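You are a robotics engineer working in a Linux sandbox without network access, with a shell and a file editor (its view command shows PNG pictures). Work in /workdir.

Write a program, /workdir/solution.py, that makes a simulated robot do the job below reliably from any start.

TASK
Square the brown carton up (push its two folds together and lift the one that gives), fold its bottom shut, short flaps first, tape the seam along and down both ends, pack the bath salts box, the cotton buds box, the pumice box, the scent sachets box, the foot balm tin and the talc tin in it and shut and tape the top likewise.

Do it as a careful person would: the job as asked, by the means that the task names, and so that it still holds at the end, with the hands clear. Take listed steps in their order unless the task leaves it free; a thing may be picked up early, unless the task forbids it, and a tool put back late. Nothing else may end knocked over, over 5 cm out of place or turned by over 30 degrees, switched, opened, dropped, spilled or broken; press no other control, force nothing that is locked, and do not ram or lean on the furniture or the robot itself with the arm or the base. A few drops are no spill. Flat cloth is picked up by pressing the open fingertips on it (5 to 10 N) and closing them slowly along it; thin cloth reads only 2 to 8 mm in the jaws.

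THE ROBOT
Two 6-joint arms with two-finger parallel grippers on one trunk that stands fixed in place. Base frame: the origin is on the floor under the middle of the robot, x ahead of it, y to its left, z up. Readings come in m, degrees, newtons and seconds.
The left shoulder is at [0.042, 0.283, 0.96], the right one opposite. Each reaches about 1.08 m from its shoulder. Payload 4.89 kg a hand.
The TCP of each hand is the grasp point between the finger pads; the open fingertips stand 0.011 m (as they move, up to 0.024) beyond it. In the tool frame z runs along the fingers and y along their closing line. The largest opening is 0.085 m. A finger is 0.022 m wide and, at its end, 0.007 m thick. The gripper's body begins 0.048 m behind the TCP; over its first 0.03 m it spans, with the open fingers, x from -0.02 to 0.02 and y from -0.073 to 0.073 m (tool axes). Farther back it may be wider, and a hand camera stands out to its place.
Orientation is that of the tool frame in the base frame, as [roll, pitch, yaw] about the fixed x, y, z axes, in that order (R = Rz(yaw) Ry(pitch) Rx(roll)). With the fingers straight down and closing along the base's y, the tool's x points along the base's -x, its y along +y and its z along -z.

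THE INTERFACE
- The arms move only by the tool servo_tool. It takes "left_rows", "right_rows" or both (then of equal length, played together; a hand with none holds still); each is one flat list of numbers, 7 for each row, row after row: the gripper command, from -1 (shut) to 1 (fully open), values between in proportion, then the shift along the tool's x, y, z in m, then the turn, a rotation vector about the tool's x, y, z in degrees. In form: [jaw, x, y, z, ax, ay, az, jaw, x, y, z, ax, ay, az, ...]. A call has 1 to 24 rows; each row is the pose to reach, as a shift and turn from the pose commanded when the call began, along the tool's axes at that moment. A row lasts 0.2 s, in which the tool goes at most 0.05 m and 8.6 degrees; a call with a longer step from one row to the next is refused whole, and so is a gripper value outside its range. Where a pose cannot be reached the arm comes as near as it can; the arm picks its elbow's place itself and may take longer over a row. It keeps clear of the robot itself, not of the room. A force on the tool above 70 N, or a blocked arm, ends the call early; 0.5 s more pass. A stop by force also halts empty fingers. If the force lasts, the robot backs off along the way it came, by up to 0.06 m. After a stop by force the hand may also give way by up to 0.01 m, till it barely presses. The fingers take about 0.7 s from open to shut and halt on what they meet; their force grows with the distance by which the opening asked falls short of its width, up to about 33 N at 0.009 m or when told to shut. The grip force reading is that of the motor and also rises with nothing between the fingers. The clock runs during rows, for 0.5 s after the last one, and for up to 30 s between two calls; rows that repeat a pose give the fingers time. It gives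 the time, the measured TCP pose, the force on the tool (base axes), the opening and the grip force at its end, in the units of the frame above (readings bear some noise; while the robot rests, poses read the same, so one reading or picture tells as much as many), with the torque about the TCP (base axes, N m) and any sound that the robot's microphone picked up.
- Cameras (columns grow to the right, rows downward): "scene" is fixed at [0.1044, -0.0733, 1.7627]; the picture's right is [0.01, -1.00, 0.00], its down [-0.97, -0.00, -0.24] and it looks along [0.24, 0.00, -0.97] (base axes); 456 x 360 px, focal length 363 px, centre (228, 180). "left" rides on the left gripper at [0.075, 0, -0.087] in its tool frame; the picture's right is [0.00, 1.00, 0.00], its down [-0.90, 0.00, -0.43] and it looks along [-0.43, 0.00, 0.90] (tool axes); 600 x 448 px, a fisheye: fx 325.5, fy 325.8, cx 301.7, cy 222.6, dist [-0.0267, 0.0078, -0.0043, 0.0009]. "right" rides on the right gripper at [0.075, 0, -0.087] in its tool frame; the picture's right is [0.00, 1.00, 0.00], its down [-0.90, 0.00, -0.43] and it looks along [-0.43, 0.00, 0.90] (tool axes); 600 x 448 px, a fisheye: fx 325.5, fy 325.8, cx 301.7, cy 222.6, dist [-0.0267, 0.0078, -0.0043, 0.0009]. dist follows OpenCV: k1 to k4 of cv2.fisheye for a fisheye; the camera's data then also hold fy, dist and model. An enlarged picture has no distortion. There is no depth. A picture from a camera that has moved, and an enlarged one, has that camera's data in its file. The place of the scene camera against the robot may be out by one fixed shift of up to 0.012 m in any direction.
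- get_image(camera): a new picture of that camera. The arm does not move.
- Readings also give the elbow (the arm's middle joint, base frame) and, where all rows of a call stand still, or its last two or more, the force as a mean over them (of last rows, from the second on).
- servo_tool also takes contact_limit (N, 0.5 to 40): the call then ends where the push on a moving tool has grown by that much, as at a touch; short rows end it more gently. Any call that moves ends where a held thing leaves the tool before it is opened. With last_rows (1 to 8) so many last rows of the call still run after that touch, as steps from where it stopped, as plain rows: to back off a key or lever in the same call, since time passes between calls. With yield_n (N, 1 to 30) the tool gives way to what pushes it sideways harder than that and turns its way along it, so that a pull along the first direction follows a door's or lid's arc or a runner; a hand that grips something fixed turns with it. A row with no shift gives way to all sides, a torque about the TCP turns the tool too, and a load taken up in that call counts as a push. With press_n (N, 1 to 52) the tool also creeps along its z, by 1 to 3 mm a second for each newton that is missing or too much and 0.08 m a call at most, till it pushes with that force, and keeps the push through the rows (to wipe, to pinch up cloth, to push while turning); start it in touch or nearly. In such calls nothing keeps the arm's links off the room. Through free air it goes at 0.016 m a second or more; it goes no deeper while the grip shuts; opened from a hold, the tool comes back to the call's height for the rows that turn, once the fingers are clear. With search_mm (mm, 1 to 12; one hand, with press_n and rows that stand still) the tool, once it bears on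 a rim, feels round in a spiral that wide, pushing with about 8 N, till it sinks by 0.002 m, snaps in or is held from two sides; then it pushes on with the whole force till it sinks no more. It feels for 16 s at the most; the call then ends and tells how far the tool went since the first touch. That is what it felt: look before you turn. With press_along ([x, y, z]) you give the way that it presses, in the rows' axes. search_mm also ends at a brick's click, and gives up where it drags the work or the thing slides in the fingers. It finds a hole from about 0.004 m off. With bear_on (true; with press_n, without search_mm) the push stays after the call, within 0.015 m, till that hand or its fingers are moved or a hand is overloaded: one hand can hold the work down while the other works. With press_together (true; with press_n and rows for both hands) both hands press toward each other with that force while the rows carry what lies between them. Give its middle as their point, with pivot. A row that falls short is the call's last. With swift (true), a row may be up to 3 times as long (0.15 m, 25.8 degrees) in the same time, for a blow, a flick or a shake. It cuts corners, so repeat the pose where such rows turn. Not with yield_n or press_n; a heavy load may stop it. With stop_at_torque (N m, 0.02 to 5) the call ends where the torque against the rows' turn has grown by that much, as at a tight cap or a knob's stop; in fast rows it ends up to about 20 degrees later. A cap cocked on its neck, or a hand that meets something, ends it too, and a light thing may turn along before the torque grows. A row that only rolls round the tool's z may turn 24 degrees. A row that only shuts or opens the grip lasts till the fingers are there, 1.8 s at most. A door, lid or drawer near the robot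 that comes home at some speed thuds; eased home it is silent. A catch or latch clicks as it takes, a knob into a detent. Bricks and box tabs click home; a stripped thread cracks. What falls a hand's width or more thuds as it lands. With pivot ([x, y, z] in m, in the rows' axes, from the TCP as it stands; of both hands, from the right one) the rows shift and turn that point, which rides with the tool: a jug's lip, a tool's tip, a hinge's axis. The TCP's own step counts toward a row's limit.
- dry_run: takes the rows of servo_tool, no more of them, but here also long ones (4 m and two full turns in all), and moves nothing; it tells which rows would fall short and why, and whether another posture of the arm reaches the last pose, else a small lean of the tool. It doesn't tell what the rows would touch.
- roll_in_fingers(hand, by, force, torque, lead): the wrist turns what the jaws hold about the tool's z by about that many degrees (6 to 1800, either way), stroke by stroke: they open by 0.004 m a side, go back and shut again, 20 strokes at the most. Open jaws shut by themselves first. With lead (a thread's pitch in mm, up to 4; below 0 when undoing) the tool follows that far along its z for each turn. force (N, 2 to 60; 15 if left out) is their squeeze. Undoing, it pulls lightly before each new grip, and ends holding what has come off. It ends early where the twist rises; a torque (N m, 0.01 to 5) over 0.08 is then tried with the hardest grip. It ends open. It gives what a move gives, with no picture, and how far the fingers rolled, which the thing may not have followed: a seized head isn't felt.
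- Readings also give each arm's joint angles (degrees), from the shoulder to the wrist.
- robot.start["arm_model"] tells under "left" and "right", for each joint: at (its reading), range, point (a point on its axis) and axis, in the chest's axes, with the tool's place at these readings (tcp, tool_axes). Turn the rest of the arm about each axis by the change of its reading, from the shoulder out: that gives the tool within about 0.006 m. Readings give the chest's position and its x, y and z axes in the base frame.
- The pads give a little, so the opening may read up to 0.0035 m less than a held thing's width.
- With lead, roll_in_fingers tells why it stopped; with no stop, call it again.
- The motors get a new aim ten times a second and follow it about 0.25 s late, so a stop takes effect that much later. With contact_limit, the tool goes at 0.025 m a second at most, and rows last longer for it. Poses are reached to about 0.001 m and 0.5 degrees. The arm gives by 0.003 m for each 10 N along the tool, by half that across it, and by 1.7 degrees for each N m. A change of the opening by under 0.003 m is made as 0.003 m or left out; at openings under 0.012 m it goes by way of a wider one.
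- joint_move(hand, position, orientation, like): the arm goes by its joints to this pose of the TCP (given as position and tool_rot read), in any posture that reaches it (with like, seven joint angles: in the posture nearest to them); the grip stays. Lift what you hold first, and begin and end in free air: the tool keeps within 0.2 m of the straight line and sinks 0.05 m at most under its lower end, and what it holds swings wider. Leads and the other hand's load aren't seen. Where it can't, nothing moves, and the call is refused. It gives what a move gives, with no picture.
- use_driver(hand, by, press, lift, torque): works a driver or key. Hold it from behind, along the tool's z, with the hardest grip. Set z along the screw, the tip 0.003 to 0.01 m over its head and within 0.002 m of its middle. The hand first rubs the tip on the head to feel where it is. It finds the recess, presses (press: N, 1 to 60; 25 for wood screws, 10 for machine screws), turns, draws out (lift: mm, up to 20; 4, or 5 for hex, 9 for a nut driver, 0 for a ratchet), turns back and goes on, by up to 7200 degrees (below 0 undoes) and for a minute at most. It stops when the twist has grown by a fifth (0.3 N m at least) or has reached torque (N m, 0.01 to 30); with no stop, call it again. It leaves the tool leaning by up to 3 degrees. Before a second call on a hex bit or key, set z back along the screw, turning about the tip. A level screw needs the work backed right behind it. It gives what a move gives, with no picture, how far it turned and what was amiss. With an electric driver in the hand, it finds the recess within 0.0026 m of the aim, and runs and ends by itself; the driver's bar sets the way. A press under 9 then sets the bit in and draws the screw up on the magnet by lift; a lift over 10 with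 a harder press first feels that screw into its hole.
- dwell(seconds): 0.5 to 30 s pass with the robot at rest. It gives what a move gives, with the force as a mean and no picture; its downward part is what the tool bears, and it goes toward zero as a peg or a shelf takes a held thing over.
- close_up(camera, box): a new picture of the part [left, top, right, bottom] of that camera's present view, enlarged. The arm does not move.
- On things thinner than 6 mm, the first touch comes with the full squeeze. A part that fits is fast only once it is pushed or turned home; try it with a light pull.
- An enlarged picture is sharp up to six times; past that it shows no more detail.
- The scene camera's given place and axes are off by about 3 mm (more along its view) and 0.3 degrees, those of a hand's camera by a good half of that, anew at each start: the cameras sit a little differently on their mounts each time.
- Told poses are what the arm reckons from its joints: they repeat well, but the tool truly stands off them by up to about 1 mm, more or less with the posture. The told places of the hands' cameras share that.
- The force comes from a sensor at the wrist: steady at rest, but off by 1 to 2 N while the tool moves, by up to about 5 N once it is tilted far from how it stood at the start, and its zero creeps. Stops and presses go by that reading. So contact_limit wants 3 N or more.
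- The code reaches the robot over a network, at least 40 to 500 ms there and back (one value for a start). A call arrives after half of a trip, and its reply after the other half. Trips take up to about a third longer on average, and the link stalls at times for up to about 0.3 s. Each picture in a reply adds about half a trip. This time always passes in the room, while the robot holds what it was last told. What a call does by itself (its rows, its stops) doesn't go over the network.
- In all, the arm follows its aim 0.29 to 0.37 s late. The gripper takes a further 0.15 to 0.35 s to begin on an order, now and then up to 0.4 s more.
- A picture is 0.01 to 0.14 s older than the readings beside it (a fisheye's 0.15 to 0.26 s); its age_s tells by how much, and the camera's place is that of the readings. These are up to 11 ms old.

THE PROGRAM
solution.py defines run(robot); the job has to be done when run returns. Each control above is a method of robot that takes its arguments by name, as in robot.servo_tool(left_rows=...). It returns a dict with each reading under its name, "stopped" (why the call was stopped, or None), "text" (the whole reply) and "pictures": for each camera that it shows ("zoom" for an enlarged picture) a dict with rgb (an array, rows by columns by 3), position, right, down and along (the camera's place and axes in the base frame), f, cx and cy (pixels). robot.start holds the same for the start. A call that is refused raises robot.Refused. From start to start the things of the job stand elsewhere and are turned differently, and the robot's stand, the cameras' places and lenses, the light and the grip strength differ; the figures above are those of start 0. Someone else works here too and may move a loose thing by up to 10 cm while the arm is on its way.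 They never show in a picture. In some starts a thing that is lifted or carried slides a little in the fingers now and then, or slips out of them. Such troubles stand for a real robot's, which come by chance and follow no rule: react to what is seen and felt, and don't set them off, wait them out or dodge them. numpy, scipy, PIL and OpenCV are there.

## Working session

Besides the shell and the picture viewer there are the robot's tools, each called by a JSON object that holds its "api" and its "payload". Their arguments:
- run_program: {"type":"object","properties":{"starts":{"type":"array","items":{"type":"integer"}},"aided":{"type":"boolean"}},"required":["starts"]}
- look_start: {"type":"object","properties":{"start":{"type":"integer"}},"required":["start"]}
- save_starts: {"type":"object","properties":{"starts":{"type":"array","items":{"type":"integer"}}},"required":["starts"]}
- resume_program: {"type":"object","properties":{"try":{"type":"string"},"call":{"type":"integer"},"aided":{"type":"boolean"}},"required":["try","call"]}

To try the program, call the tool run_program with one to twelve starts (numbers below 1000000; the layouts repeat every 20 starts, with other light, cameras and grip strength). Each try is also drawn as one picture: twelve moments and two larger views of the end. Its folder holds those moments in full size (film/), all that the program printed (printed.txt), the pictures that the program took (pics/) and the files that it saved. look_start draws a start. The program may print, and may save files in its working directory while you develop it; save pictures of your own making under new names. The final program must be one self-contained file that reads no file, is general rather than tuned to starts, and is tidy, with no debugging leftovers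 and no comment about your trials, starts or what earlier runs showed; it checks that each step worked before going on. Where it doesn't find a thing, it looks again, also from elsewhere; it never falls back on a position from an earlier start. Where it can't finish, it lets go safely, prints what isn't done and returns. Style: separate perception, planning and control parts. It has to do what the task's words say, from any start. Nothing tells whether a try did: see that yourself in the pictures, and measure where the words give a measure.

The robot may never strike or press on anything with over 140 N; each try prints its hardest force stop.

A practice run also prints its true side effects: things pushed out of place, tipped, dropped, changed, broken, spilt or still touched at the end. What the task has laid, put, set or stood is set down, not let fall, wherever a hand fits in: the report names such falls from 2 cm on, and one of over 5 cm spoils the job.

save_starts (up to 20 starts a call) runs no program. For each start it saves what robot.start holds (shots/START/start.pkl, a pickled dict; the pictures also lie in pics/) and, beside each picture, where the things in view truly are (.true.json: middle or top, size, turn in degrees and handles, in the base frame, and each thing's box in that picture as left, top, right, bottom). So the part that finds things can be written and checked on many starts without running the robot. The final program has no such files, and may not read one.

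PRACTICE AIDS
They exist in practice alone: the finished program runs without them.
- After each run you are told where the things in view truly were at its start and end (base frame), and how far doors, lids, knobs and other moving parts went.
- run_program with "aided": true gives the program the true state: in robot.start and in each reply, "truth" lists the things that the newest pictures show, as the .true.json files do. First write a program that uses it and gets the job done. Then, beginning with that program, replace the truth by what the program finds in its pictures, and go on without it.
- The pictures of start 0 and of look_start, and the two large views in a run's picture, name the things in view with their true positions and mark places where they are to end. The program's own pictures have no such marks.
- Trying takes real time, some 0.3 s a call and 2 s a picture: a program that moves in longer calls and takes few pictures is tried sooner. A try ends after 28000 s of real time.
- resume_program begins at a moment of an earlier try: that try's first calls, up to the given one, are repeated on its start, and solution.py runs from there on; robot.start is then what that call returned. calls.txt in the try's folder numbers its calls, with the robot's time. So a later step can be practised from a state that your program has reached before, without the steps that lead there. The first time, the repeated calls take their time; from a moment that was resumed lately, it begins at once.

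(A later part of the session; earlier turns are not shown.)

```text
truly, parts that move: brown carton right top flap turns from 90 (shut) to 0 (open) degrees: -0 at the start, -0 to -0 on the way, -0 at the end; brown carton left top flap turns from 90 (shut) to 0 (open) degrees: 0 at the start, 0 to 0 on the way, 0 at the end; brown carton left wall turns from 90 (shut) to 0 (open) degrees: 2 at the start, 2 to 126.9 on the way, 90.3 at the end; brown carton back top flap turns from 90 (shut) to 0 (open) degrees: 0 at the start, -0.4 to 1.3 on the way, 0.9 at the end; brown carton front top flap turns from 90 (shut) to 0 (open) degrees: 0 at the start, 0 to 1 on the way, 0.1 at the end; brown carton left bottom flap turns from 90 (shut) to 0 (open) degrees: 0 at the start, 0 to 140.2 on the way, 89.9 at the end; brown carton right wall turns from 90 (shut) to 0 (open) degrees: 2 at the start, 2 to 126.9 on the way, 90.3 at the end; brown carton front bottom flap turns from 90 (shut) to 0 (open) degrees: 0 at the start, -0.2 to 90.3 on the way, 90.2 at the end
Stopped: the arms do not follow their route. Not done: pack the goods; fold the top's short flaps; fold the top's long flaps; tape the top.
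Not packed: cotton buds box, pumice box, scent sachets box, foot balm tin, talc tin.

start 22: the program ran to its end; ended at 435 s after 186 calls; force stops 0; side effects: none; picture: runs/044_start22/film.png
truly, at the start (base frame, m): bath salts box middle [0.484, -0.267, 0.766], turned -39.0 degrees; brown carton inside top [0.679, 0.183, 0.826], turned -135.0 degrees; cotton buds box middle [0.564, -0.158, 0.764], turned -135.0 degrees; pumice box middle [0.414, -0.166, 0.762], turned -135.0 degrees; scent sachets box middle [0.49, -0.09, 0.763], turned -135.0 degrees; foot balm tin middle [0.328, -0.047, 0.763], turned 80.0 degrees; talc tin middle [0.381, 0.025, 0.767], turned 13.0 degrees; brown carton left bottom flap middle [0.675, 0.237, 0.756], turned to 0.0 degrees (shut 90.0, open 0.0); brown carton front bottom flap middle [0.648, 0.215, 0.75], turned to 0.0 degrees (shut 90.0, open 0.0); brown carton left wall middle [0.736, 0.177, 0.756], turned to 2.0 degrees (shut 90.0, open 0.0); carton leaflet middle [0.769, -0.246, 0.873], turned -142.0 degrees; brown carton back bottom flap middle [0.542, 0.109, 0.759], turned to 0.0 degrees (shut 90.0, open 0.0); packing board middle [0.672, 0.099, 0.744], turned -135.0 degrees; brown carton right bottom flap middle [0.52, 0.081, 0.752], turned to -0.0 degrees (shut 90.0, open 0.0); brown carton back wall middle [0.605, 0.046, 0.759], turned to 178.0 degrees (shut 90.0, open 0.0); brown carton left top flap middle [0.796, 0.117, 0.756], turned to 0.0 degrees (shut 90.0, open 0.0)
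truly, at the end (base frame, m): brown carton middle [0.564, 0.099, 0.874], turned -135.0 degrees; bath salts box middle [0.484, -0.267, 0.766], turned -39.0 degrees; cotton buds box middle [0.564, -0.158, 0.764], turned -135.0 degrees; pumice box middle [0.414, -0.166, 0.762], turned -135.0 degrees; scent sachets box middle [0.482, -0.097, 0.763], turned -125.0 degrees; foot balm tin middle [0.328, -0.047, 0.763], turned 80.0 degrees; talc tin middle [0.381, 0.025, 0.767], turned 13.0 degrees; brown carton front bottom flap middle [0.586, 0.078, 0.949], turned to 52.2 degrees (shut 90.0, open 0.0); brown carton left bottom flap middle [0.671, 0.098, 0.923], turned to 87.1 degrees (shut 90.0, open 0.0)
truly, parts that move: brown carton left bottom flap turns from 90 (shut) to 0 (open) degrees: 0 at the start, 0 to 137.2 on the way, 87.1 at the end; brown carton front bottom flap turns from 90 (shut) to 0 (open) degrees: 0 at the start, 0 to 90.3 on the way, 52.2 at the end; brown carton left wall turns from 90 (shut) to 0 (open) degrees: 2 at the start, 2 to 127.6 on the way, 89.9 at the end; brown carton back bottom flap turns from 90 (shut) to 0 (open) degrees: 0 at the start, -0.1 to 90.3 on the way, 52.1 at the end; brown carton right bottom flap turns from 90 (shut) to 0 (open) degrees: -0 at the start, -0 to 143.2 on the way, 87.1 at the end; brown carton back wall turns from 90 (shut) to 0 (open) degrees: 178 at the start, 52.4 to 178 on the way, 90.1 at the end; brown carton left top flap turns from 90 (shut) to 0 (open) degrees: 0 at the start, 0 to 0.4 on the way, 0.4 at the end; brown carton right top flap turns from 90 (shut) to 0 (open) degrees: -0 at the start, -0.4 to -0 on the way, -0.4 at the end
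Stopped: the arms have no room. Not done: tape the bottom; turn the carton upright; pack the goods; fold the top's short flaps; fold the top's long flaps; tape the top.
Not packed: bath salts box, cotton buds box, pumice box, scent sachets box, foot balm tin, talc tin.

start 28: the program ran to its end; ended at 686 s after 283 calls; force stops 0; side effects: none; picture: runs/044_start28/film.png
truly, at the start (base frame, m): brown carton middle [0.445, 0.26, 0.75], turned -90.0 degrees; bath salts box middle [0.56, -0.175, 0.766], turned -90.0 degrees; brown carton inside top [0.4, 0.26, 0.826], turned -90.0 degrees; cotton buds box middle [0.586, -0.091, 0.764], turned -16.0 degrees; pumice box middle [0.441, -0.165, 0.762], turned -19.0 degrees; scent sachets box middle [0.443, -0.041, 0.763], turned 87.0 degrees; foot balm tin middle [0.336, -0.14, 0.763], turned -166.0 degrees; talc tin middle [0.319, -0.063, 0.767], turned 115.0 degrees; red tape gun middle [0.457, 0.522, 0.777], turned -2.0 degrees; brown carton left top flap middle [0.53, 0.295, 0.756], turned to 0.0 degrees (shut 90.0, open 0.0); brown carton front top flap middle [0.534, 0.26, 0.75], turned to 0.0 degrees (shut 90.0, open 0.0); carton leaflet middle [0.745, 0.04, 0.873], turned -92.0 degrees; brown carton left wall middle [0.445, 0.295, 0.756], turned to 2.0 degrees (shut 90.0, open 0.0); brown carton back top flap middle [0.534, 0.11, 0.759], turned to 0.0 degrees (shut 90.0, open 0.0); brown carton right wall middle [0.445, 0.075, 0.752], turned to 2.0 degrees (shut 90.0, open 0.0); brown carton back wall middle [0.445, 0.11, 0.759], turned to 178.0 degrees (shut 90.0, open 0.0)
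truly, at the end (base frame, m): brown carton middle [0.531, 0.208, 0.8], turned -110.0 degrees; bath salts box middle [0.485, 0.3, 0.773], turned 71.0 degrees; brown carton inside top [0.459, 0.233, 0.756], turned -110.0 degrees; cotton buds box middle [0.586, -0.098, 0.764], turned -17.0 degrees; pumice box middle [0.441, -0.165, 0.762], turned -18.0 degrees; scent sachets box middle [0.443, -0.041, 0.763], turned 87.0 degrees; foot balm tin middle [0.336, -0.14, 0.763], turned -166.0 degrees; talc tin middle [0.319, -0.063, 0.767], turned 116.0 degrees; brown carton left top flap middle [0.497, 0.34, 0.885], turned to 0.0 degrees (shut 90.0, open 0.0); brown carton back top flap middle [0.388, 0.261, 0.889], turned to 1.0 degrees (shut 90.0, open 0.0); brown carton front top flap middle [0.531, 0.208, 0.889], turned to 0.3 degrees (shut 90.0, open 0.0); brown carton left wall middle [0.497, 0.34, 0.8], turned to 90.7 degrees (shut 90.0, open 0.0); brown carton right top flap middle [0.422, 0.129, 0.885], turned to -0.0 degrees (shut 90.0, open 0.0); brown carton back wall middle [0.387, 0.261, 0.8], turned to 89.3 degrees (shut 90.0, open 0.0); red tape gun middle [0.458, 0.522, 0.777], turned -2.0 degrees; brown carton left bottom flap middle [0.483, 0.304, 0.754], turned to 89.8 degrees (shut 90.0, open 0.0)
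truly, parts that move: brown carton left top flap turns from 90 (shut) to 0 (open) degrees: 0 at the start, 0 to 0 on the way, 0 at the end; brown carton front top flap turns from 90 (shut) to 0 (open) degrees: 0 at the start, 0 to 1 on the way, 0.3 at the end; brown carton left wall turns from 90 (shut) to 0 (open) degrees: 2 at the start, 2 to 127.4 on the way, 90.7 at the end; brown carton back top flap turns from 90 (shut) to 0 (open) degrees: 0 at the start, 0 to 1 on the way, 1 at the end; brown carton right wall turns from 90 (shut) to 0 (open) degrees: 2 at the start, 2 to 127.4 on the way, 90.7 at the end; brown carton back wall turns from 90 (shut) to 0 (open) degrees: 178 at the start, 52.6 to 178 on the way, 89.3 at the end; brown carton right bottom flap turns from 90 (shut) to 0 (open) degrees: -0 at the start, -0 to 138.6 on the way, 89.9 at the end; brown carton back bottom flap turns from 90 (shut) to 0 (open) degrees: 0 at the start, 0 to 90.3 on the way, 90.2 at the end
Stopped: the arms do not follow their route. Not done: pack the goods; fold the top's short flaps; fold the top's long flaps; tape the top.
Not packed: cotton buds box, pumice box, scent sachets box, foot balm tin, talc tin.

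start 29: the program ran to its end; ended at 363 s after 150 calls; force stops 0; side effects: none; picture: runs/044_start29/film.png
truly, at the start (base frame, m): brown carton middle [0.445, 0.31, 0.75], turned -90.0 degrees; bath salts box middle [0.593, -0.14, 0.766], turned -94.0 degrees; brown carton inside top [0.4, 0.31, 0.826], turned -90.0 degrees; cotton buds box middle [0.553, 0.015, 0.764], turned 14.0 degrees; pumice box middle [0.503, -0.125, 0.762], turned 130.0 degrees; scent sachets box middle [0.457, 0.002, 0.763], turned -81.0 degrees; foot balm tin middle [0.368, -0.151, 0.763], turned 144.0 degrees; talc tin middle [0.296, -0.069, 0.767], turned -173.0 degrees; red tape gun middle [0.457, 0.572, 0.777], turned -2.0 degrees; brown carton left top flap middle [0.53, 0.345, 0.756], turned to 0.0 degrees (shut 90.0, open 0.0); carton leaflet middle [0.763, 0.105, 0.873], turned -97.0 degrees; brown carton left wall middle [0.445, 0.345, 0.756], turned to 2.0 degrees (shut 90.0, open 0.0); brown carton front top flap middle [0.534, 0.31, 0.75], turned to 0.0 degrees (shut 90.0, open 0.0); brown carton left bottom flap middle [0.36, 0.345, 0.756], turned to 0.0 degrees (shut 90.0, open 0.0); brown carton right top flap middle [0.53, 0.125, 0.752], turned to -0.0 degrees (shut 90.0, open 0.0); brown carton front bottom flap middle [0.356, 0.31, 0.75], turned to 0.0 degrees (shut 90.0, open 0.0)
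truly, at the end (base frame, m): brown carton middle [0.466, 0.237, 0.874], turned -137.0 degrees; bath salts box middle [0.593, -0.14, 0.766], turned -94.0 degrees; brown carton inside top [0.518, 0.18, 0.919], turned -137.0 degrees; cotton buds box middle [0.553, 0.015, 0.764], turned 14.0 degrees; pumice box middle [0.503, -0.125, 0.762], turned 130.0 degrees; scent sachets box middle [0.457, 0.002, 0.763], turned -81.0 degrees; foot balm tin middle [0.368, -0.151, 0.763], turned 144.0 degrees; talc tin middle [0.296, -0.069, 0.767], turned -173.0 degrees; brown carton front bottom flap middle [0.487, 0.214, 0.948], turned to 52.8 degrees (shut 90.0, open 0.0); brown carton left bottom flap middle [0.573, 0.23, 0.923], turned to 87.2 degrees (shut 90.0, open 0.0); brown carton back bottom flap middle [0.55, 0.146, 0.948], turned to 52.8 degrees (shut 90.0, open 0.0); brown carton right bottom flap middle [0.464, 0.13, 0.923], turned to 87.2 degrees (shut 90.0, open 0.0); brown carton back wall middle [0.571, 0.124, 0.874], turned to 90.1 degrees (shut 90.0, open 0.0); brown carton right wall middle [0.437, 0.104, 0.874], turned to 89.9 degrees (shut 90.0, open 0.0); brown carton front top flap middle [0.466, 0.237, 0.786], turned to -1.4 degrees (shut 90.0, open 0.0); brown carton left top flap middle [0.601, 0.256, 0.79], turned to 0.0 degrees (shut 90.0, open 0.0)
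truly, parts that move: brown carton left top flap turns from 90 (shut) to 0 (open) degrees: 0 at the start, 0 to 0 on the way, 0 at the end; brown carton left wall turns from 90 (shut) to 0 (open) degrees: 2 at the start, 2 to 127.4 on the way, 89.9 at the end; brown carton front top flap turns from 90 (shut) to 0 (open) degrees: 0 at the start, -2.1 to 1.1 on the way, -1.4 at the end; brown carton left bottom flap turns from 90 (shut) to 0 (open) degrees: 0 at the start, 0 to 140.5 on the way, 87.2 at the end; brown carton right top flap turns from 90 (shut) to 0 (open) degrees: -0 at the start, -0 to -0 on the way, 0 at the end; brown carton front bottom flap turns from 90 (shut) to 0 (open) degrees: 0 at the start, 0 to 90.3 on the way, 52.8 at the end; brown carton right bottom flap turns from 90 (shut) to 0 (open) degrees: -0 at the start, -0 to 138.4 on the way, 87.2 at the end; brown carton back bottom flap turns from 90 (shut) to 0 (open) degrees: 0 at the start, 0 to 90.3 on the way, 52.8 at the end
Stopped: the arms have no room. Not done: tape the bottom; turn the carton upright; pack the goods; fold the top's short flaps; fold the top's long flaps; tape the top.
Not packed: bath salts box, cotton buds box, pumice box, scent sachets box, foot balm tin, talc tin.

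start 31: the program ran to its end; ended at 1020 s after 443 calls; force stops 2, the hardest at 88 N; side effects: none; picture: runs/044_start31/film.png
truly, at the start (base frame, m): bath salts box middle [0.611, -0.182, 0.766], turned -90.0 degrees; brown carton inside top [0.448, 0.252, 0.826], turned -90.0 degrees; cotton buds box middle [0.642, -0.088, 0.764], turned -172.0 degrees; pumice box middle [0.544, -0.204, 0.762], turned 79.0 degrees; scent sachets box middle [0.51, -0.075, 0.763], turned -90.0 degrees; foot balm tin middle [0.439, -0.196, 0.763], turned -57.0 degrees; talc tin middle [0.415, -0.046, 0.767], turned 51.0 degrees; brown carton left wall middle [0.493, 0.287, 0.756], turned to 2.0 degrees (shut 90.0, open 0.0); brown carton left top flap middle [0.578, 0.288, 0.756], turned to 0.0 degrees (shut 90.0, open 0.0); brown carton front top flap middle [0.582, 0.253, 0.75], turned to 0.0 degrees (shut 90.0, open 0.0); packing board middle [0.503, 0.187, 0.744], turned -90.0 degrees; brown carton left bottom flap middle [0.408, 0.287, 0.756], turned to 0.0 degrees (shut 90.0, open 0.0); brown carton front bottom flap middle [0.404, 0.252, 0.75], turned to 0.0 degrees (shut 90.0, open 0.0); brown carton back wall middle [0.494, 0.102, 0.759], turned to 178.0 degrees (shut 90.0, open 0.0); brown carton back top flap middle [0.583, 0.103, 0.759], turned to 0.0 degrees (shut 90.0, open 0.0); brown carton back bottom flap middle [0.405, 0.102, 0.759], turned to 0.0 degrees (shut 90.0, open 0.0)
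truly, at the end (base frame, m): brown carton middle [0.696, -0.195, 0.8], turned -107.0 degrees; bath salts box middle [0.622, -0.18, 0.803], turned -89.0 degrees; cotton buds box middle [0.61, -0.245, 0.771], turned 70.0 degrees; pumice box middle [0.667, -0.163, 0.768], turned -17.0 degrees; scent sachets box middle [0.585, -0.176, 0.769], turned -110.0 degrees; foot balm tin middle [0.563, -0.234, 0.77], turned -166.0 degrees; talc tin middle [0.648, -0.271, 0.777], turned -17.0 degrees; brown carton back top flap middle [0.548, -0.151, 0.889], turned to -1.2 degrees (shut 90.0, open 0.0); brown carton left top flap middle [0.655, -0.065, 0.885], turned to -1.3 degrees (shut 90.0, open 0.0); carton leaflet middle [0.83, 0.061, 0.873], turned -92.0 degrees; brown carton left wall middle [0.655, -0.066, 0.8], turned to 89.2 degrees (shut 90.0, open 0.0); brown carton back wall middle [0.548, -0.151, 0.8], turned to 90.8 degrees (shut 90.0, open 0.0); brown carton front top flap middle [0.698, -0.195, 0.889], turned to -3.5 degrees (shut 90.0, open 0.0); brown carton right top flap middle [0.592, -0.271, 0.884], turned to 13.4 degrees (shut 90.0, open 0.0)
truly, parts that move: brown carton left wall turns from 90 (shut) to 0 (open) degrees: 2 at the start, 2 to 126.3 on the way, 89.2 at the end; brown carton left top flap turns from 90 (shut) to 0 (open) degrees: 0 at the start, -1.4 to 0 on the way, -1.3 at the end; brown carton front top flap turns from 90 (shut) to 0 (open) degrees: 0 at the start, -11.4 to 6.4 on the way, -3.5 at the end; brown carton left bottom flap turns from 90 (shut) to 0 (open) degrees: 0 at the start, 0 to 139.4 on the way, 89.7 at the end; brown carton front bottom flap turns from 90 (shut) to 0 (open) degrees: 0 at the start, 0 to 90.3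 on the way, 90 at the end; brown carton back wall turns from 90 (shut) to 0 (open) degrees: 178 at the start, 53.7 to 178 on the way, 90.8 at the end; brown carton back top flap turns from 90 (shut) to 0 (open) degrees: 0 at the start, -1.6 to 1.9 on the way, -1.2 at the end; brown carton back bottom flap turns from 90 (shut) to 0 (open) degrees: 0 at the start, 0 to 90.3 on the way, 90 at the end
Stopped: the bath salts box does not go down into the carton. Not done: pack the goods; fold the top's short flaps; fold the top's long flaps; tape the top.
Not packed: bath salts box, pumice box.

start 32: the program ran to its end; ended at 1009 s after 441 calls; force stops 0; side effects: none; picture: runs/044_start32/film.png
truly, at the start (base frame, m): bath salts box middle [0.492, -0.158, 0.766], turned 6.0 degrees; brown carton inside top [0.35, 0.26, 0.826], turned -90.0 degrees; cotton buds box middle [0.542, -0.045, 0.764], turned 117.0 degrees; pumice box middle [0.41, -0.175, 0.762], turned -90.0 degrees; scent sachets box middle [0.431, -0.065, 0.763], turned -176.0 degrees; foot balm tin middle [0.26, -0.204, 0.763], turned -101.0 degrees; talc tin middle [0.266, -0.063, 0.767], turned 35.0 degrees; carton leaflet middle [0.736, 0.058, 0.873], turned -88.0 degrees; brown carton left top flap middle [0.48, 0.295, 0.756], turned to 0.0 degrees (shut 90.0, open 0.0); brown carton front top flap middle [0.484, 0.26, 0.75], turned to 0.0 degrees (shut 90.0, open 0.0); red tape gun middle [0.406, 0.522, 0.777], turned -2.0 degrees; brown carton left wall middle [0.395, 0.295, 0.756], turned to 2.0 degrees (shut 90.0, open 0.0); brown carton right top flap middle [0.48, 0.075, 0.752], turned to -0.0 degrees (shut 90.0, open 0.0); packing board middle [0.405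, 0.195, 0.744], turned -90.0 degrees; brown carton back top flap middle [0.484, 0.11, 0.759], turned to 0.0 degrees (shut 90.0, open 0.0); brown carton left bottom flap middle [0.31, 0.295, 0.756], turned to 0.0 degrees (shut 90.0, open 0.0)
truly, at the end (base frame, m): brown carton middle [0.5, 0.079, 0.8], turned -119.0 degrees; brown carton left top flap middle [0.469, 0.18, 0.847], turned to 89.9 degrees (shut 90.0, open 0.0); brown carton left wall middle [0.488, 0.214, 0.8], turned to 89.8 degrees (shut 90.0, open 0.0); red tape gun middle [0.41, 0.521, 0.777], turned -2.0 degrees; brown carton back top flap middle [0.399, 0.135, 0.851], turned to 90.2 degrees (shut 90.0, open 0.0); brown carton front top flap middle [0.467, 0.097, 0.851], turned to 90.2 degrees (shut 90.0, open 0.0)
truly, parts that move: brown carton left top flap turns from 90 (shut) to 0 (open) degrees: 0 at the start, 0 to 108.8 on the way, 89.9 at the end; brown carton front top flap turns from 90 (shut) to 0 (open) degrees: 0 at the start, 0 to 90.3 on the way, 90.2 at the end; brown carton left wall turns from 90 (shut) to 0 (open) degrees: 2 at the start, 2 to 127.5 on the way, 89.8 at the end; brown carton right top flap turns from 90 (shut) to 0 (open) degrees: -0 at the start, -0 to 108.8 on the way, 89.9 at the end; brown carton back top flap turns from 90 (shut) to 0 (open) degrees: 0 at the start, -1 to 90.3 on the way, 90.2 at the end; brown carton left bottom flap turns from 90 (shut) to 0 (open) degrees: 0 at the start, 0 to 136.4 on the way, 89.7 at the end; brown carton right bottom flap turns from 90 (shut) to 0 (open) degrees: -0 at the start, -0 to 143.9 on the way, 89.7 at the end; brown carton back bottom flap turns from 90 (shut) to 0 (open) degrees: 0 at the start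, 0 to 90.3 on the way, 90 at the end

start 33: the program ran to its end; ended at 1076 s after 445 calls; force stops 0; side effects: none; picture: runs/044_start33/film.png
truly, at the start (base frame, m): brown carton middle [0.38, 0.204, 0.75], turned -90.0 degrees; bath salts box middle [0.477, -0.196, 0.766], turned 2.0 degrees; brown carton inside top [0.335, 0.203, 0.826], turned -90.0 degrees; cotton buds box middle [0.446, -0.107, 0.764], turned -89.0 degrees; pumice box middle [0.374, -0.2, 0.762], turned -170.0 degrees; scent sachets box middle [0.316, -0.116, 0.763], turned -53.0 degrees; foot balm tin middle [0.352, -0.272, 0.763], turned 174.0 degrees; talc tin middle [0.233, -0.154, 0.767], turned -117.0 degrees; brown carton left top flap middle [0.464, 0.239, 0.756], turned to 0.0 degrees (shut 90.0, open 0.0); carton leaflet middle [0.727, 0.012, 0.873], turned -85.0 degrees; brown carton front top flap middle [0.468, 0.204, 0.75], turned to 0.0 degrees (shut 90.0, open 0.0); red tape gun middle [0.39, 0.465, 0.777], turned -2.0 degrees; brown carton left wall middle [0.379, 0.239, 0.756], turned to 2.0 degrees (shut 90.0, open 0.0); brown carton right top flap middle [0.465, 0.019, 0.752], turned to -0.0 degrees (shut 90.0, open 0.0); packing board middle [0.39, 0.139, 0.744], turned -90.0 degrees; brown carton back top flap middle [0.469, 0.054, 0.759], turned to 0.0 degrees (shut 90.0, open 0.0)
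truly, at the end (base frame, m): brown carton middle [0.488, 0.019, 0.8], turned -119.0 degrees; brown carton left top flap middle [0.457, 0.121, 0.847], turned to 89.9 degrees (shut 90.0, open 0.0); brown carton left wall middle [0.476, 0.154, 0.8], turned to 89.5 degrees (shut 90.0, open 0.0)
truly, parts that move: brown carton left top flap turns from 90 (shut) to 0 (open) degrees: 0 at the start, 0 to 109.8 on the way, 89.9 at the end; brown carton front top flap turns from 90 (shut) to 0 (open) degrees: 0 at the start, -4.6 to 90.3 on the way, 90.2 at the end; brown carton left wall turns from 90 (shut) to 0 (open) degrees: 2 at the start, 2 to 127.5 on the way, 89.5 at the end; brown carton right top flap turns from 90 (shut) to 0 (open) degrees: -0 at the start, -0 to 107.9 on the way, 89.9 at the end; brown carton back top flap turns from 90 (shut) to 0 (open) degrees: 0 at the start, 0 to 90.3 on the way, 90.2 at the end; brown carton left bottom flap turns from 90 (shut) to 0 (open) degrees: 0 at the start, 0 to 138.7 on the way, 89.7 at the end; brown carton front bottom flap turns from 90 (shut) to 0 (open) degrees: 0 at the start, 0 to 90.3 on the way, 90 at the end; brown carton right wall turns from 90 (shut) to 0 (open) degrees: 2 at the start, 2 to 127.5 on the way, 89.5 at the end

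start 35: the program ran to its end; ended at 1115 s after 485 calls; force stops 0; side effects: none; picture: runs/044_start35/film.png
truly, at the start (base frame, m): bath salts box middle [0.316, -0.203, 0.766], turned 95.0 degrees; brown carton inside top [0.4, 0.11, 0.826], turned -90.0 degrees; cotton buds box middle [0.594, -0.311, 0.764], turned 116.0 degrees; pumice box middle [0.434, -0.359, 0.762], turned -158.0 degrees; scent sachets box middle [0.46, -0.217, 0.763], turned -90.0 degrees; foot balm tin middle [0.3, -0.351, 0.763], turned 150.0 degrees; talc tin middle [0.393, -0.258, 0.767], turned 65.0 degrees; brown carton left top flap middle [0.53, 0.145, 0.756], turned to 0.0 degrees (shut 90.0, open 0.0); brown carton front top flap middle [0.534, 0.11, 0.75], turned to 0.0 degrees (shut 90.0, open 0.0); brown carton left wall middle [0.445, 0.145, 0.756], turned to 2.0 degrees (shut 90.0, open 0.0); carton leaflet middle [0.76, -0.065, 0.873], turned -94.0 degrees; brown carton back top flap middle [0.534, -0.04, 0.759], turned to 0.0 degrees (shut 90.0, open 0.0); packing board middle [0.455, 0.045, 0.744], turned -90.0 degrees; brown carton right top flap middle [0.53, -0.075, 0.752], turned to -0.0 degrees (shut 90.0, open 0.0); brown carton back wall middle [0.445, -0.04, 0.759], turned to 178.0 degrees (shut 90.0, open 0.0); brown carton left bottom flap middle [0.36, 0.145, 0.756], turned to 0.0 degrees (shut 90.0, open 0.0)
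truly, at the end (base frame, m): brown carton middle [0.533, 0.071, 0.8], turned -103.0 degrees; pumice box middle [0.476, 0.157, 0.805], turned 77.0 degrees; talc tin middle [0.458, 0.086, 0.8], turned 162.0 degrees; red tape gun middle [0.457, 0.364, 0.777], turned -4.0 degrees; brown carton left top flap middle [0.474, 0.16, 0.849], turned to 87.2 degrees (shut 90.0, open 0.0); brown carton left wall middle [0.482, 0.197, 0.8], turned to 89.7 degrees (shut 90.0, open 0.0); brown carton back top flap middle [0.412, 0.098, 0.875], turned to 51.9 degrees (shut 90.0, open 0.0); brown carton front top flap middle [0.504, 0.078, 0.875], turned to 51.9 degrees (shut 90.0, open 0.0)
truly, parts that move: brown carton left top flap turns from 90 (shut) to 0 (open) degrees: 0 at the start, 0 to 108.2 on the way, 87.2 at the end; brown carton front top flap turns from 90 (shut) to 0 (open) degrees: 0 at the start, 0 to 90.3 on the way, 51.9 at the end; brown carton left wall turns from 90 (shut) to 0 (open) degrees: 2 at the start, 2 to 126.9 on the way, 89.7 at the end; brown carton back top flap turns from 90 (shut) to 0 (open) degrees: 0 at the start, -0.4 to 90.3 on the way, 51.9 at the end; brown carton right top flap turns from 90 (shut) to 0 (open) degrees: -0 at the start, -0 to 107.4 on the way, 87.2 at the end; brown carton back wall turns from 90 (shut) to 0 (open) degrees: 178 at the start, 53.1 to 178 on the way, 90.3 at the end; brown carton left bottom flap turns from 90 (shut) to 0 (open) degrees: 0 at the start, 0 to 139.8 on the way, 89.7 at the end; brown carton right wall turns from 90 (shut) to 0 (open) degrees: 2 at the start, 2 to 126.9 on the way, 89.7 at the end
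Stopped: out of reach. Not done: tape the top.
Not packed: nothing.

start 37: the program ran to its end; ended at 1020 s after 449 calls; force stops 0; side effects: none; picture: runs/044_start37/film.png
truly, at the start (base frame, m): brown carton middle [0.432, 0.152, 0.75], turned -90.0 degrees; bath salts box middle [0.566, -0.266, 0.766], turned 124.0 degrees; brown carton inside top [0.387, 0.152, 0.826], turned -90.0 degrees; cotton buds box middle [0.546, -0.171, 0.764], turned -90.0 degrees; pumice box middle [0.385, -0.298, 0.762], turned -94.0 degrees; scent sachets box middle [0.442, -0.152, 0.763], turned -113.0 degrees; foot balm tin middle [0.369, -0.16, 0.763], turned 90.0 degrees; talc tin middle [0.292, -0.188, 0.767], turned 49.0 degrees; brown carton left top flap middle [0.517, 0.187, 0.756], turned to 0.0 degrees (shut 90.0, open 0.0); brown carton front top flap middle [0.521, 0.152, 0.75], turned to 0.0 degrees (shut 90.0, open 0.0); carton leaflet middle [0.775, -0.09, 0.873], turned -88.0 degrees; brown carton left wall middle [0.432, 0.187, 0.756], turned to 2.0 degrees (shut 90.0, open 0.0); red tape gun middle [0.444, 0.414, 0.777], turned -2.0 degrees; packing board middle [0.442, 0.087, 0.744], turned -90.0 degrees; brown carton back top flap middle [0.52, 0.002, 0.759], turned to 0.0 degrees (shut 90.0, open 0.0); brown carton left bottom flap middle [0.347, 0.188, 0.756], turned to 0.0 degrees (shut 90.0, open 0.0)
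truly, at the end (base frame, m): brown carton middle [0.537, 0.016, 0.8], turned -120.0 degrees; bath salts box middle [0.505, 0.116, 0.773], turned -120.0 degrees; cotton buds box middle [0.436, -0.008, 0.771], turned -120.0 degrees; pumice box middle [0.506, 0.118, 0.805], turned 60.0 degrees; scent sachets box middle [0.434, -0.011, 0.802], turned 61.0 degrees; talc tin middle [0.471, 0.055, 0.8], turned 64.0 degrees; red tape gun middle [0.552, 0.399, 0.777], turned -3.0 degrees; brown carton left top flap middle [0.507, 0.118, 0.849], turned to 87.4 degrees (shut 90.0, open 0.0); brown carton back top flap middle [0.431, 0.078, 0.875], turned to 51.9 degrees (shut 90.0, open 0.0)
truly, parts that move: brown carton left top flap turns from 90 (shut) to 0 (open) degrees: 0 at the start, 0 to 108 on the way, 87.4 at the end; brown carton front top flap turns from 90 (shut) to 0 (open) degrees: 0 at the start, 0 to 90.3 on the way, 52 at the end; brown carton left wall turns from 90 (shut) to 0 (open) degrees: 2 at the start, 2 to 127.3 on the way, 90.4 at the end; brown carton back top flap turns from 90 (shut) to 0 (open) degrees: 0 at the start, -1.2 to 90.3 on the way, 51.9 at the end; brown carton left bottom flap turns from 90 (shut) to 0 (open) degrees: 0 at the start, 0 to 139.4 on the way, 89.7 at the end; brown carton back bottom flap turns from 90 (shut) to 0 (open) degrees: 0 at the start, 0 to 90.3 on the way, 90 at the end; brown carton right bottom flap turns from 90 (shut) to 0 (open) degrees: -0 at the start, -0 to 141.6 on the way, 89.7 at the end; brown carton back wall turns from 90 (shut) to 0 (open) degrees: 178 at the start, 52.7 to 178 on the way, 89.6 at the end
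Stopped: the arms have no room. Not done: tape the top.
Not packed: nothing.

start 38: the program ran to its end; ended at 1122 s after 488 calls; force stops 0; side effects: none; picture: runs/044_start38/film.png
truly, at the start (base frame, m): brown carton middle [0.434, 0.105, 0.75], turned -90.0 degrees; bath salts box middle [0.568, -0.317, 0.766], turned 114.0 degrees; brown carton inside top [0.39, 0.106, 0.826], turned -90.0 degrees; cotton buds box middle [0.571, -0.223, 0.764], turned 168.0 degrees; pumice box middle [0.418, -0.344, 0.762], turned 86.0 degrees; scent sachets box middle [0.447, -0.222, 0.763], turned -90.0 degrees; foot balm tin middle [0.378, -0.263, 0.763], turned -21.0 degrees; talc tin middle [0.284, -0.227, 0.767], turned 139.0 degrees; brown carton left top flap middle [0.519, 0.14, 0.756], turned to 0.0 degrees (shut 90.0, open 0.0); brown carton front top flap middle [0.523, 0.105, 0.75], turned to 0.0 degrees (shut 90.0, open 0.0); brown carton left wall middle [0.434, 0.141, 0.756], turned to 2.0 degrees (shut 90.0, open 0.0); carton leaflet middle [0.767, -0.093, 0.873], turned -85.0 degrees; brown carton right top flap middle [0.518, -0.08, 0.752], turned to -0.0 degrees (shut 90.0, open 0.0); red tape gun middle [0.447, 0.367, 0.777], turned -2.0 degrees; brown carton back top flap middle [0.522, -0.045, 0.759], turned to 0.0 degrees (shut 90.0, open 0.0); brown carton right wall middle [0.433, -0.08, 0.752], turned to 2.0 degrees (shut 90.0, open 0.0)
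truly, at the end (base frame, m): brown carton middle [0.521, 0.056, 0.8], turned -112.0 degrees; bath salts box middle [0.478, 0.149, 0.773], turned -114.0 degrees; pumice box middle [0.477, 0.152, 0.805], turned -112.0 degrees; talc tin middle [0.449, 0.082, 0.8], turned 165.0 degrees; red tape gun middle [0.45, 0.37, 0.777], turned -3.0 degrees; brown carton left top flap middle [0.478, 0.154, 0.849], turned to 87.2 degrees (shut 90.0, open 0.0); brown carton back top flap middle [0.406, 0.103, 0.875], turned to 51.9 degrees (shut 90.0, open 0.0); brown carton left wall middle [0.492, 0.189, 0.8], turned to 89.8 degrees (shut 90.0, open 0.0); brown carton front top flap middle [0.493, 0.068, 0.875], turned to 51.9 degrees (shut 90.0, open 0.0)
truly, parts that move: brown carton left top flap turns from 90 (shut) to 0 (open) degrees: 0 at the start, 0 to 108.8 on the way, 87.2 at the end; brown carton front top flap turns from 90 (shut) to 0 (open) degrees: 0 at the start, 0 to 90.3 on the way, 51.9 at the end; brown carton left wall turns from 90 (shut) to 0 (open) degrees: 2 at the start, 2 to 126.7 on the way, 89.8 at the end; brown carton right top flap turns from 90 (shut) to 0 (open) degrees: -0 at the start, -0 to 108 on the way, 87.2 at the end; brown carton back top flap turns from 90 (shut) to 0 (open) degrees: 0 at the start, -0.9 to 90.3 on the way, 51.9 at the end; brown carton right wall turns from 90 (shut) to 0 (open) degrees: 2 at the start, 2 to 126.7 on the way, 89.8 at the end; brown carton left bottom flap turns from 90 (shut) to 0 (open) degrees: 0 at the start, 0 to 143.5 on the way, 89.7 at the end; brown carton back wall turns from 90 (shut) to 0 (open) degrees: 178 at the start, 53.3 to 178 on the way, 90.2 at the end
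Stopped: out of reach. Not done: tape the top.
Not packed: nothing.
```

```bash
cd /workdir
for k in 3 32 33 7 21 28 22 29 37 35 38 31; do echo "== $k"; grep -E "SETBACK|REVIEW|tape_seen" runs/044_start$k/log.txt | sed 's/<run_path>.//; s/; the commanded pose is now the measured one//; s/(0.0s)//; s/, /,/g' | tr -d "'" | cut -c1-170 | uniq -f2 | head -9; done
```

```text
== 3
188 435 tape_seen [1.0,1.0,1.0] 
411 909 SETBACK OutOfReach: out of reach [tape,lay_strip,go,play,play]
499 1101 tape_seen [1.0,1.0,1.0] 
== 32
82 196 REVIEW moved by [  92.3 -162.1] scent sachets box [ 524.  -226.6] 21.0 err [  93.  -161.6] 17.0
162 386 REVIEW moved by [-95.  163.3] scent sachets box [429.  -63.3] 5.2 err [-2.   1.7] 1.2
165 391 tape_seen [1.0,1.0,1.0] 
201 467 SETBACK Setback: something is in the way at the bath salts box [pack_one,take_good]
439 1003 tape_seen [1.0,1.0,1.0] 
== 33
163 402 tape_seen [1.0,1.0,1.0] 
419 1018 SETBACK Setback: stopped in row 8 (left hand): the held thing left the tool [tape,put_gun_back,approach,travel,follow,follow,play,play]
433 1049 SETBACK Setback: the tape gun is not to be seen [empty_hands,locate]
443 1066 tape_seen [1.0,1.0,1.0] 
== 7
== 21
44 112 SETBACK Setback: the carton is not between the hands [<lambda>,turn,carry]
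188 430 tape_seen [1.0,1.0,1.0] 
251 567 SETBACK Setback: the arms do not follow their route [pack_one,approach,travel]
== 28
173 431 tape_seen [1.0,1.0,1.0] 
236 582 SETBACK Setback: the arms do not follow their route [pack_one,approach,travel]
== 22
57 140 REVIEW moved by [14.2  1.8] tape gun [913.2 330.6] -47.4 err [9.2 1.6] -0.4
106 261 REVIEW moved by [-16.4  -4.6] tape gun [896.8 326. ] -48.7 err [-7.2 -3. ] -1.7
135 323 SETBACK Setback: the gun turns in the fingers [tape,lay_strip,press,go]
178 418 SETBACK Setback: the arms have no room [tape,take_gun,pick_option]
== 29
123 300 SETBACK OutOfReach: out of reach [tape,lay_strip,go,play,play]
142 342 REVIEW moved by [ 0.5 16.6] talc tin [296.6 -50.7] 2.7 err [ 0.6 18.3] -4.3
142 342 SETBACK Setback: the arms have no room [tape,<genexpr>,pick_option]
== 37
169 399 tape_seen [1.0,1.0,1.0] 
371 860 SETBACK OutOfReach: out of reach [tape,lay_strip,go,play,play]
414 947 SETBACK Setback: the roller does not meet the carton [tape,lay_strip,press]
448 1016 SETBACK Setback: the arms have no room [tape,take_gun,pick_option]
== 35
191 463 tape_seen [1.0,1.0,1.0] 
393 912 SETBACK OutOfReach: out of reach [tape,lay_strip,go,play,play]
== 38
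173 422 tape_seen [1.0,1.0,1.0] 
248 590 SETBACK Setback: the pumice box is not in the fingers [pack_one,take_good]
394 917 SETBACK OutOfReach: out of reach [tape,lay_strip,go,play,play]
== 31
149 377 SETBACK Setback: the tape does not cover the seam and both ends [tape]
222 547 tape_seen [1.0,1.0,1.0] 
353 842 SETBACK Setback: the pumice box does not go down into the carton [pack_one]
400 941 SETBACK Setback: the pumice box is not to be seen [pack_one,take_good,locate]
424 986 SETBACK Setback: the bath salts box does not go down into the carton [pack_one]
427 995 SETBACK Setback: stopped in row 4 (right hand): the force on the tool passed its limit at 88 N (the readings are from after the stop) [empty_hands,put_back,play,p
429 998 SETBACK Setback: stopped in row 5 (right hand): the force on the tool passed its limit at 71 N (the readings are from after the stop) [empty_hands,put_back,play,p
443 1019 SETBACK Setback: the carton is not to be seen as it should be [locate_carton]
```

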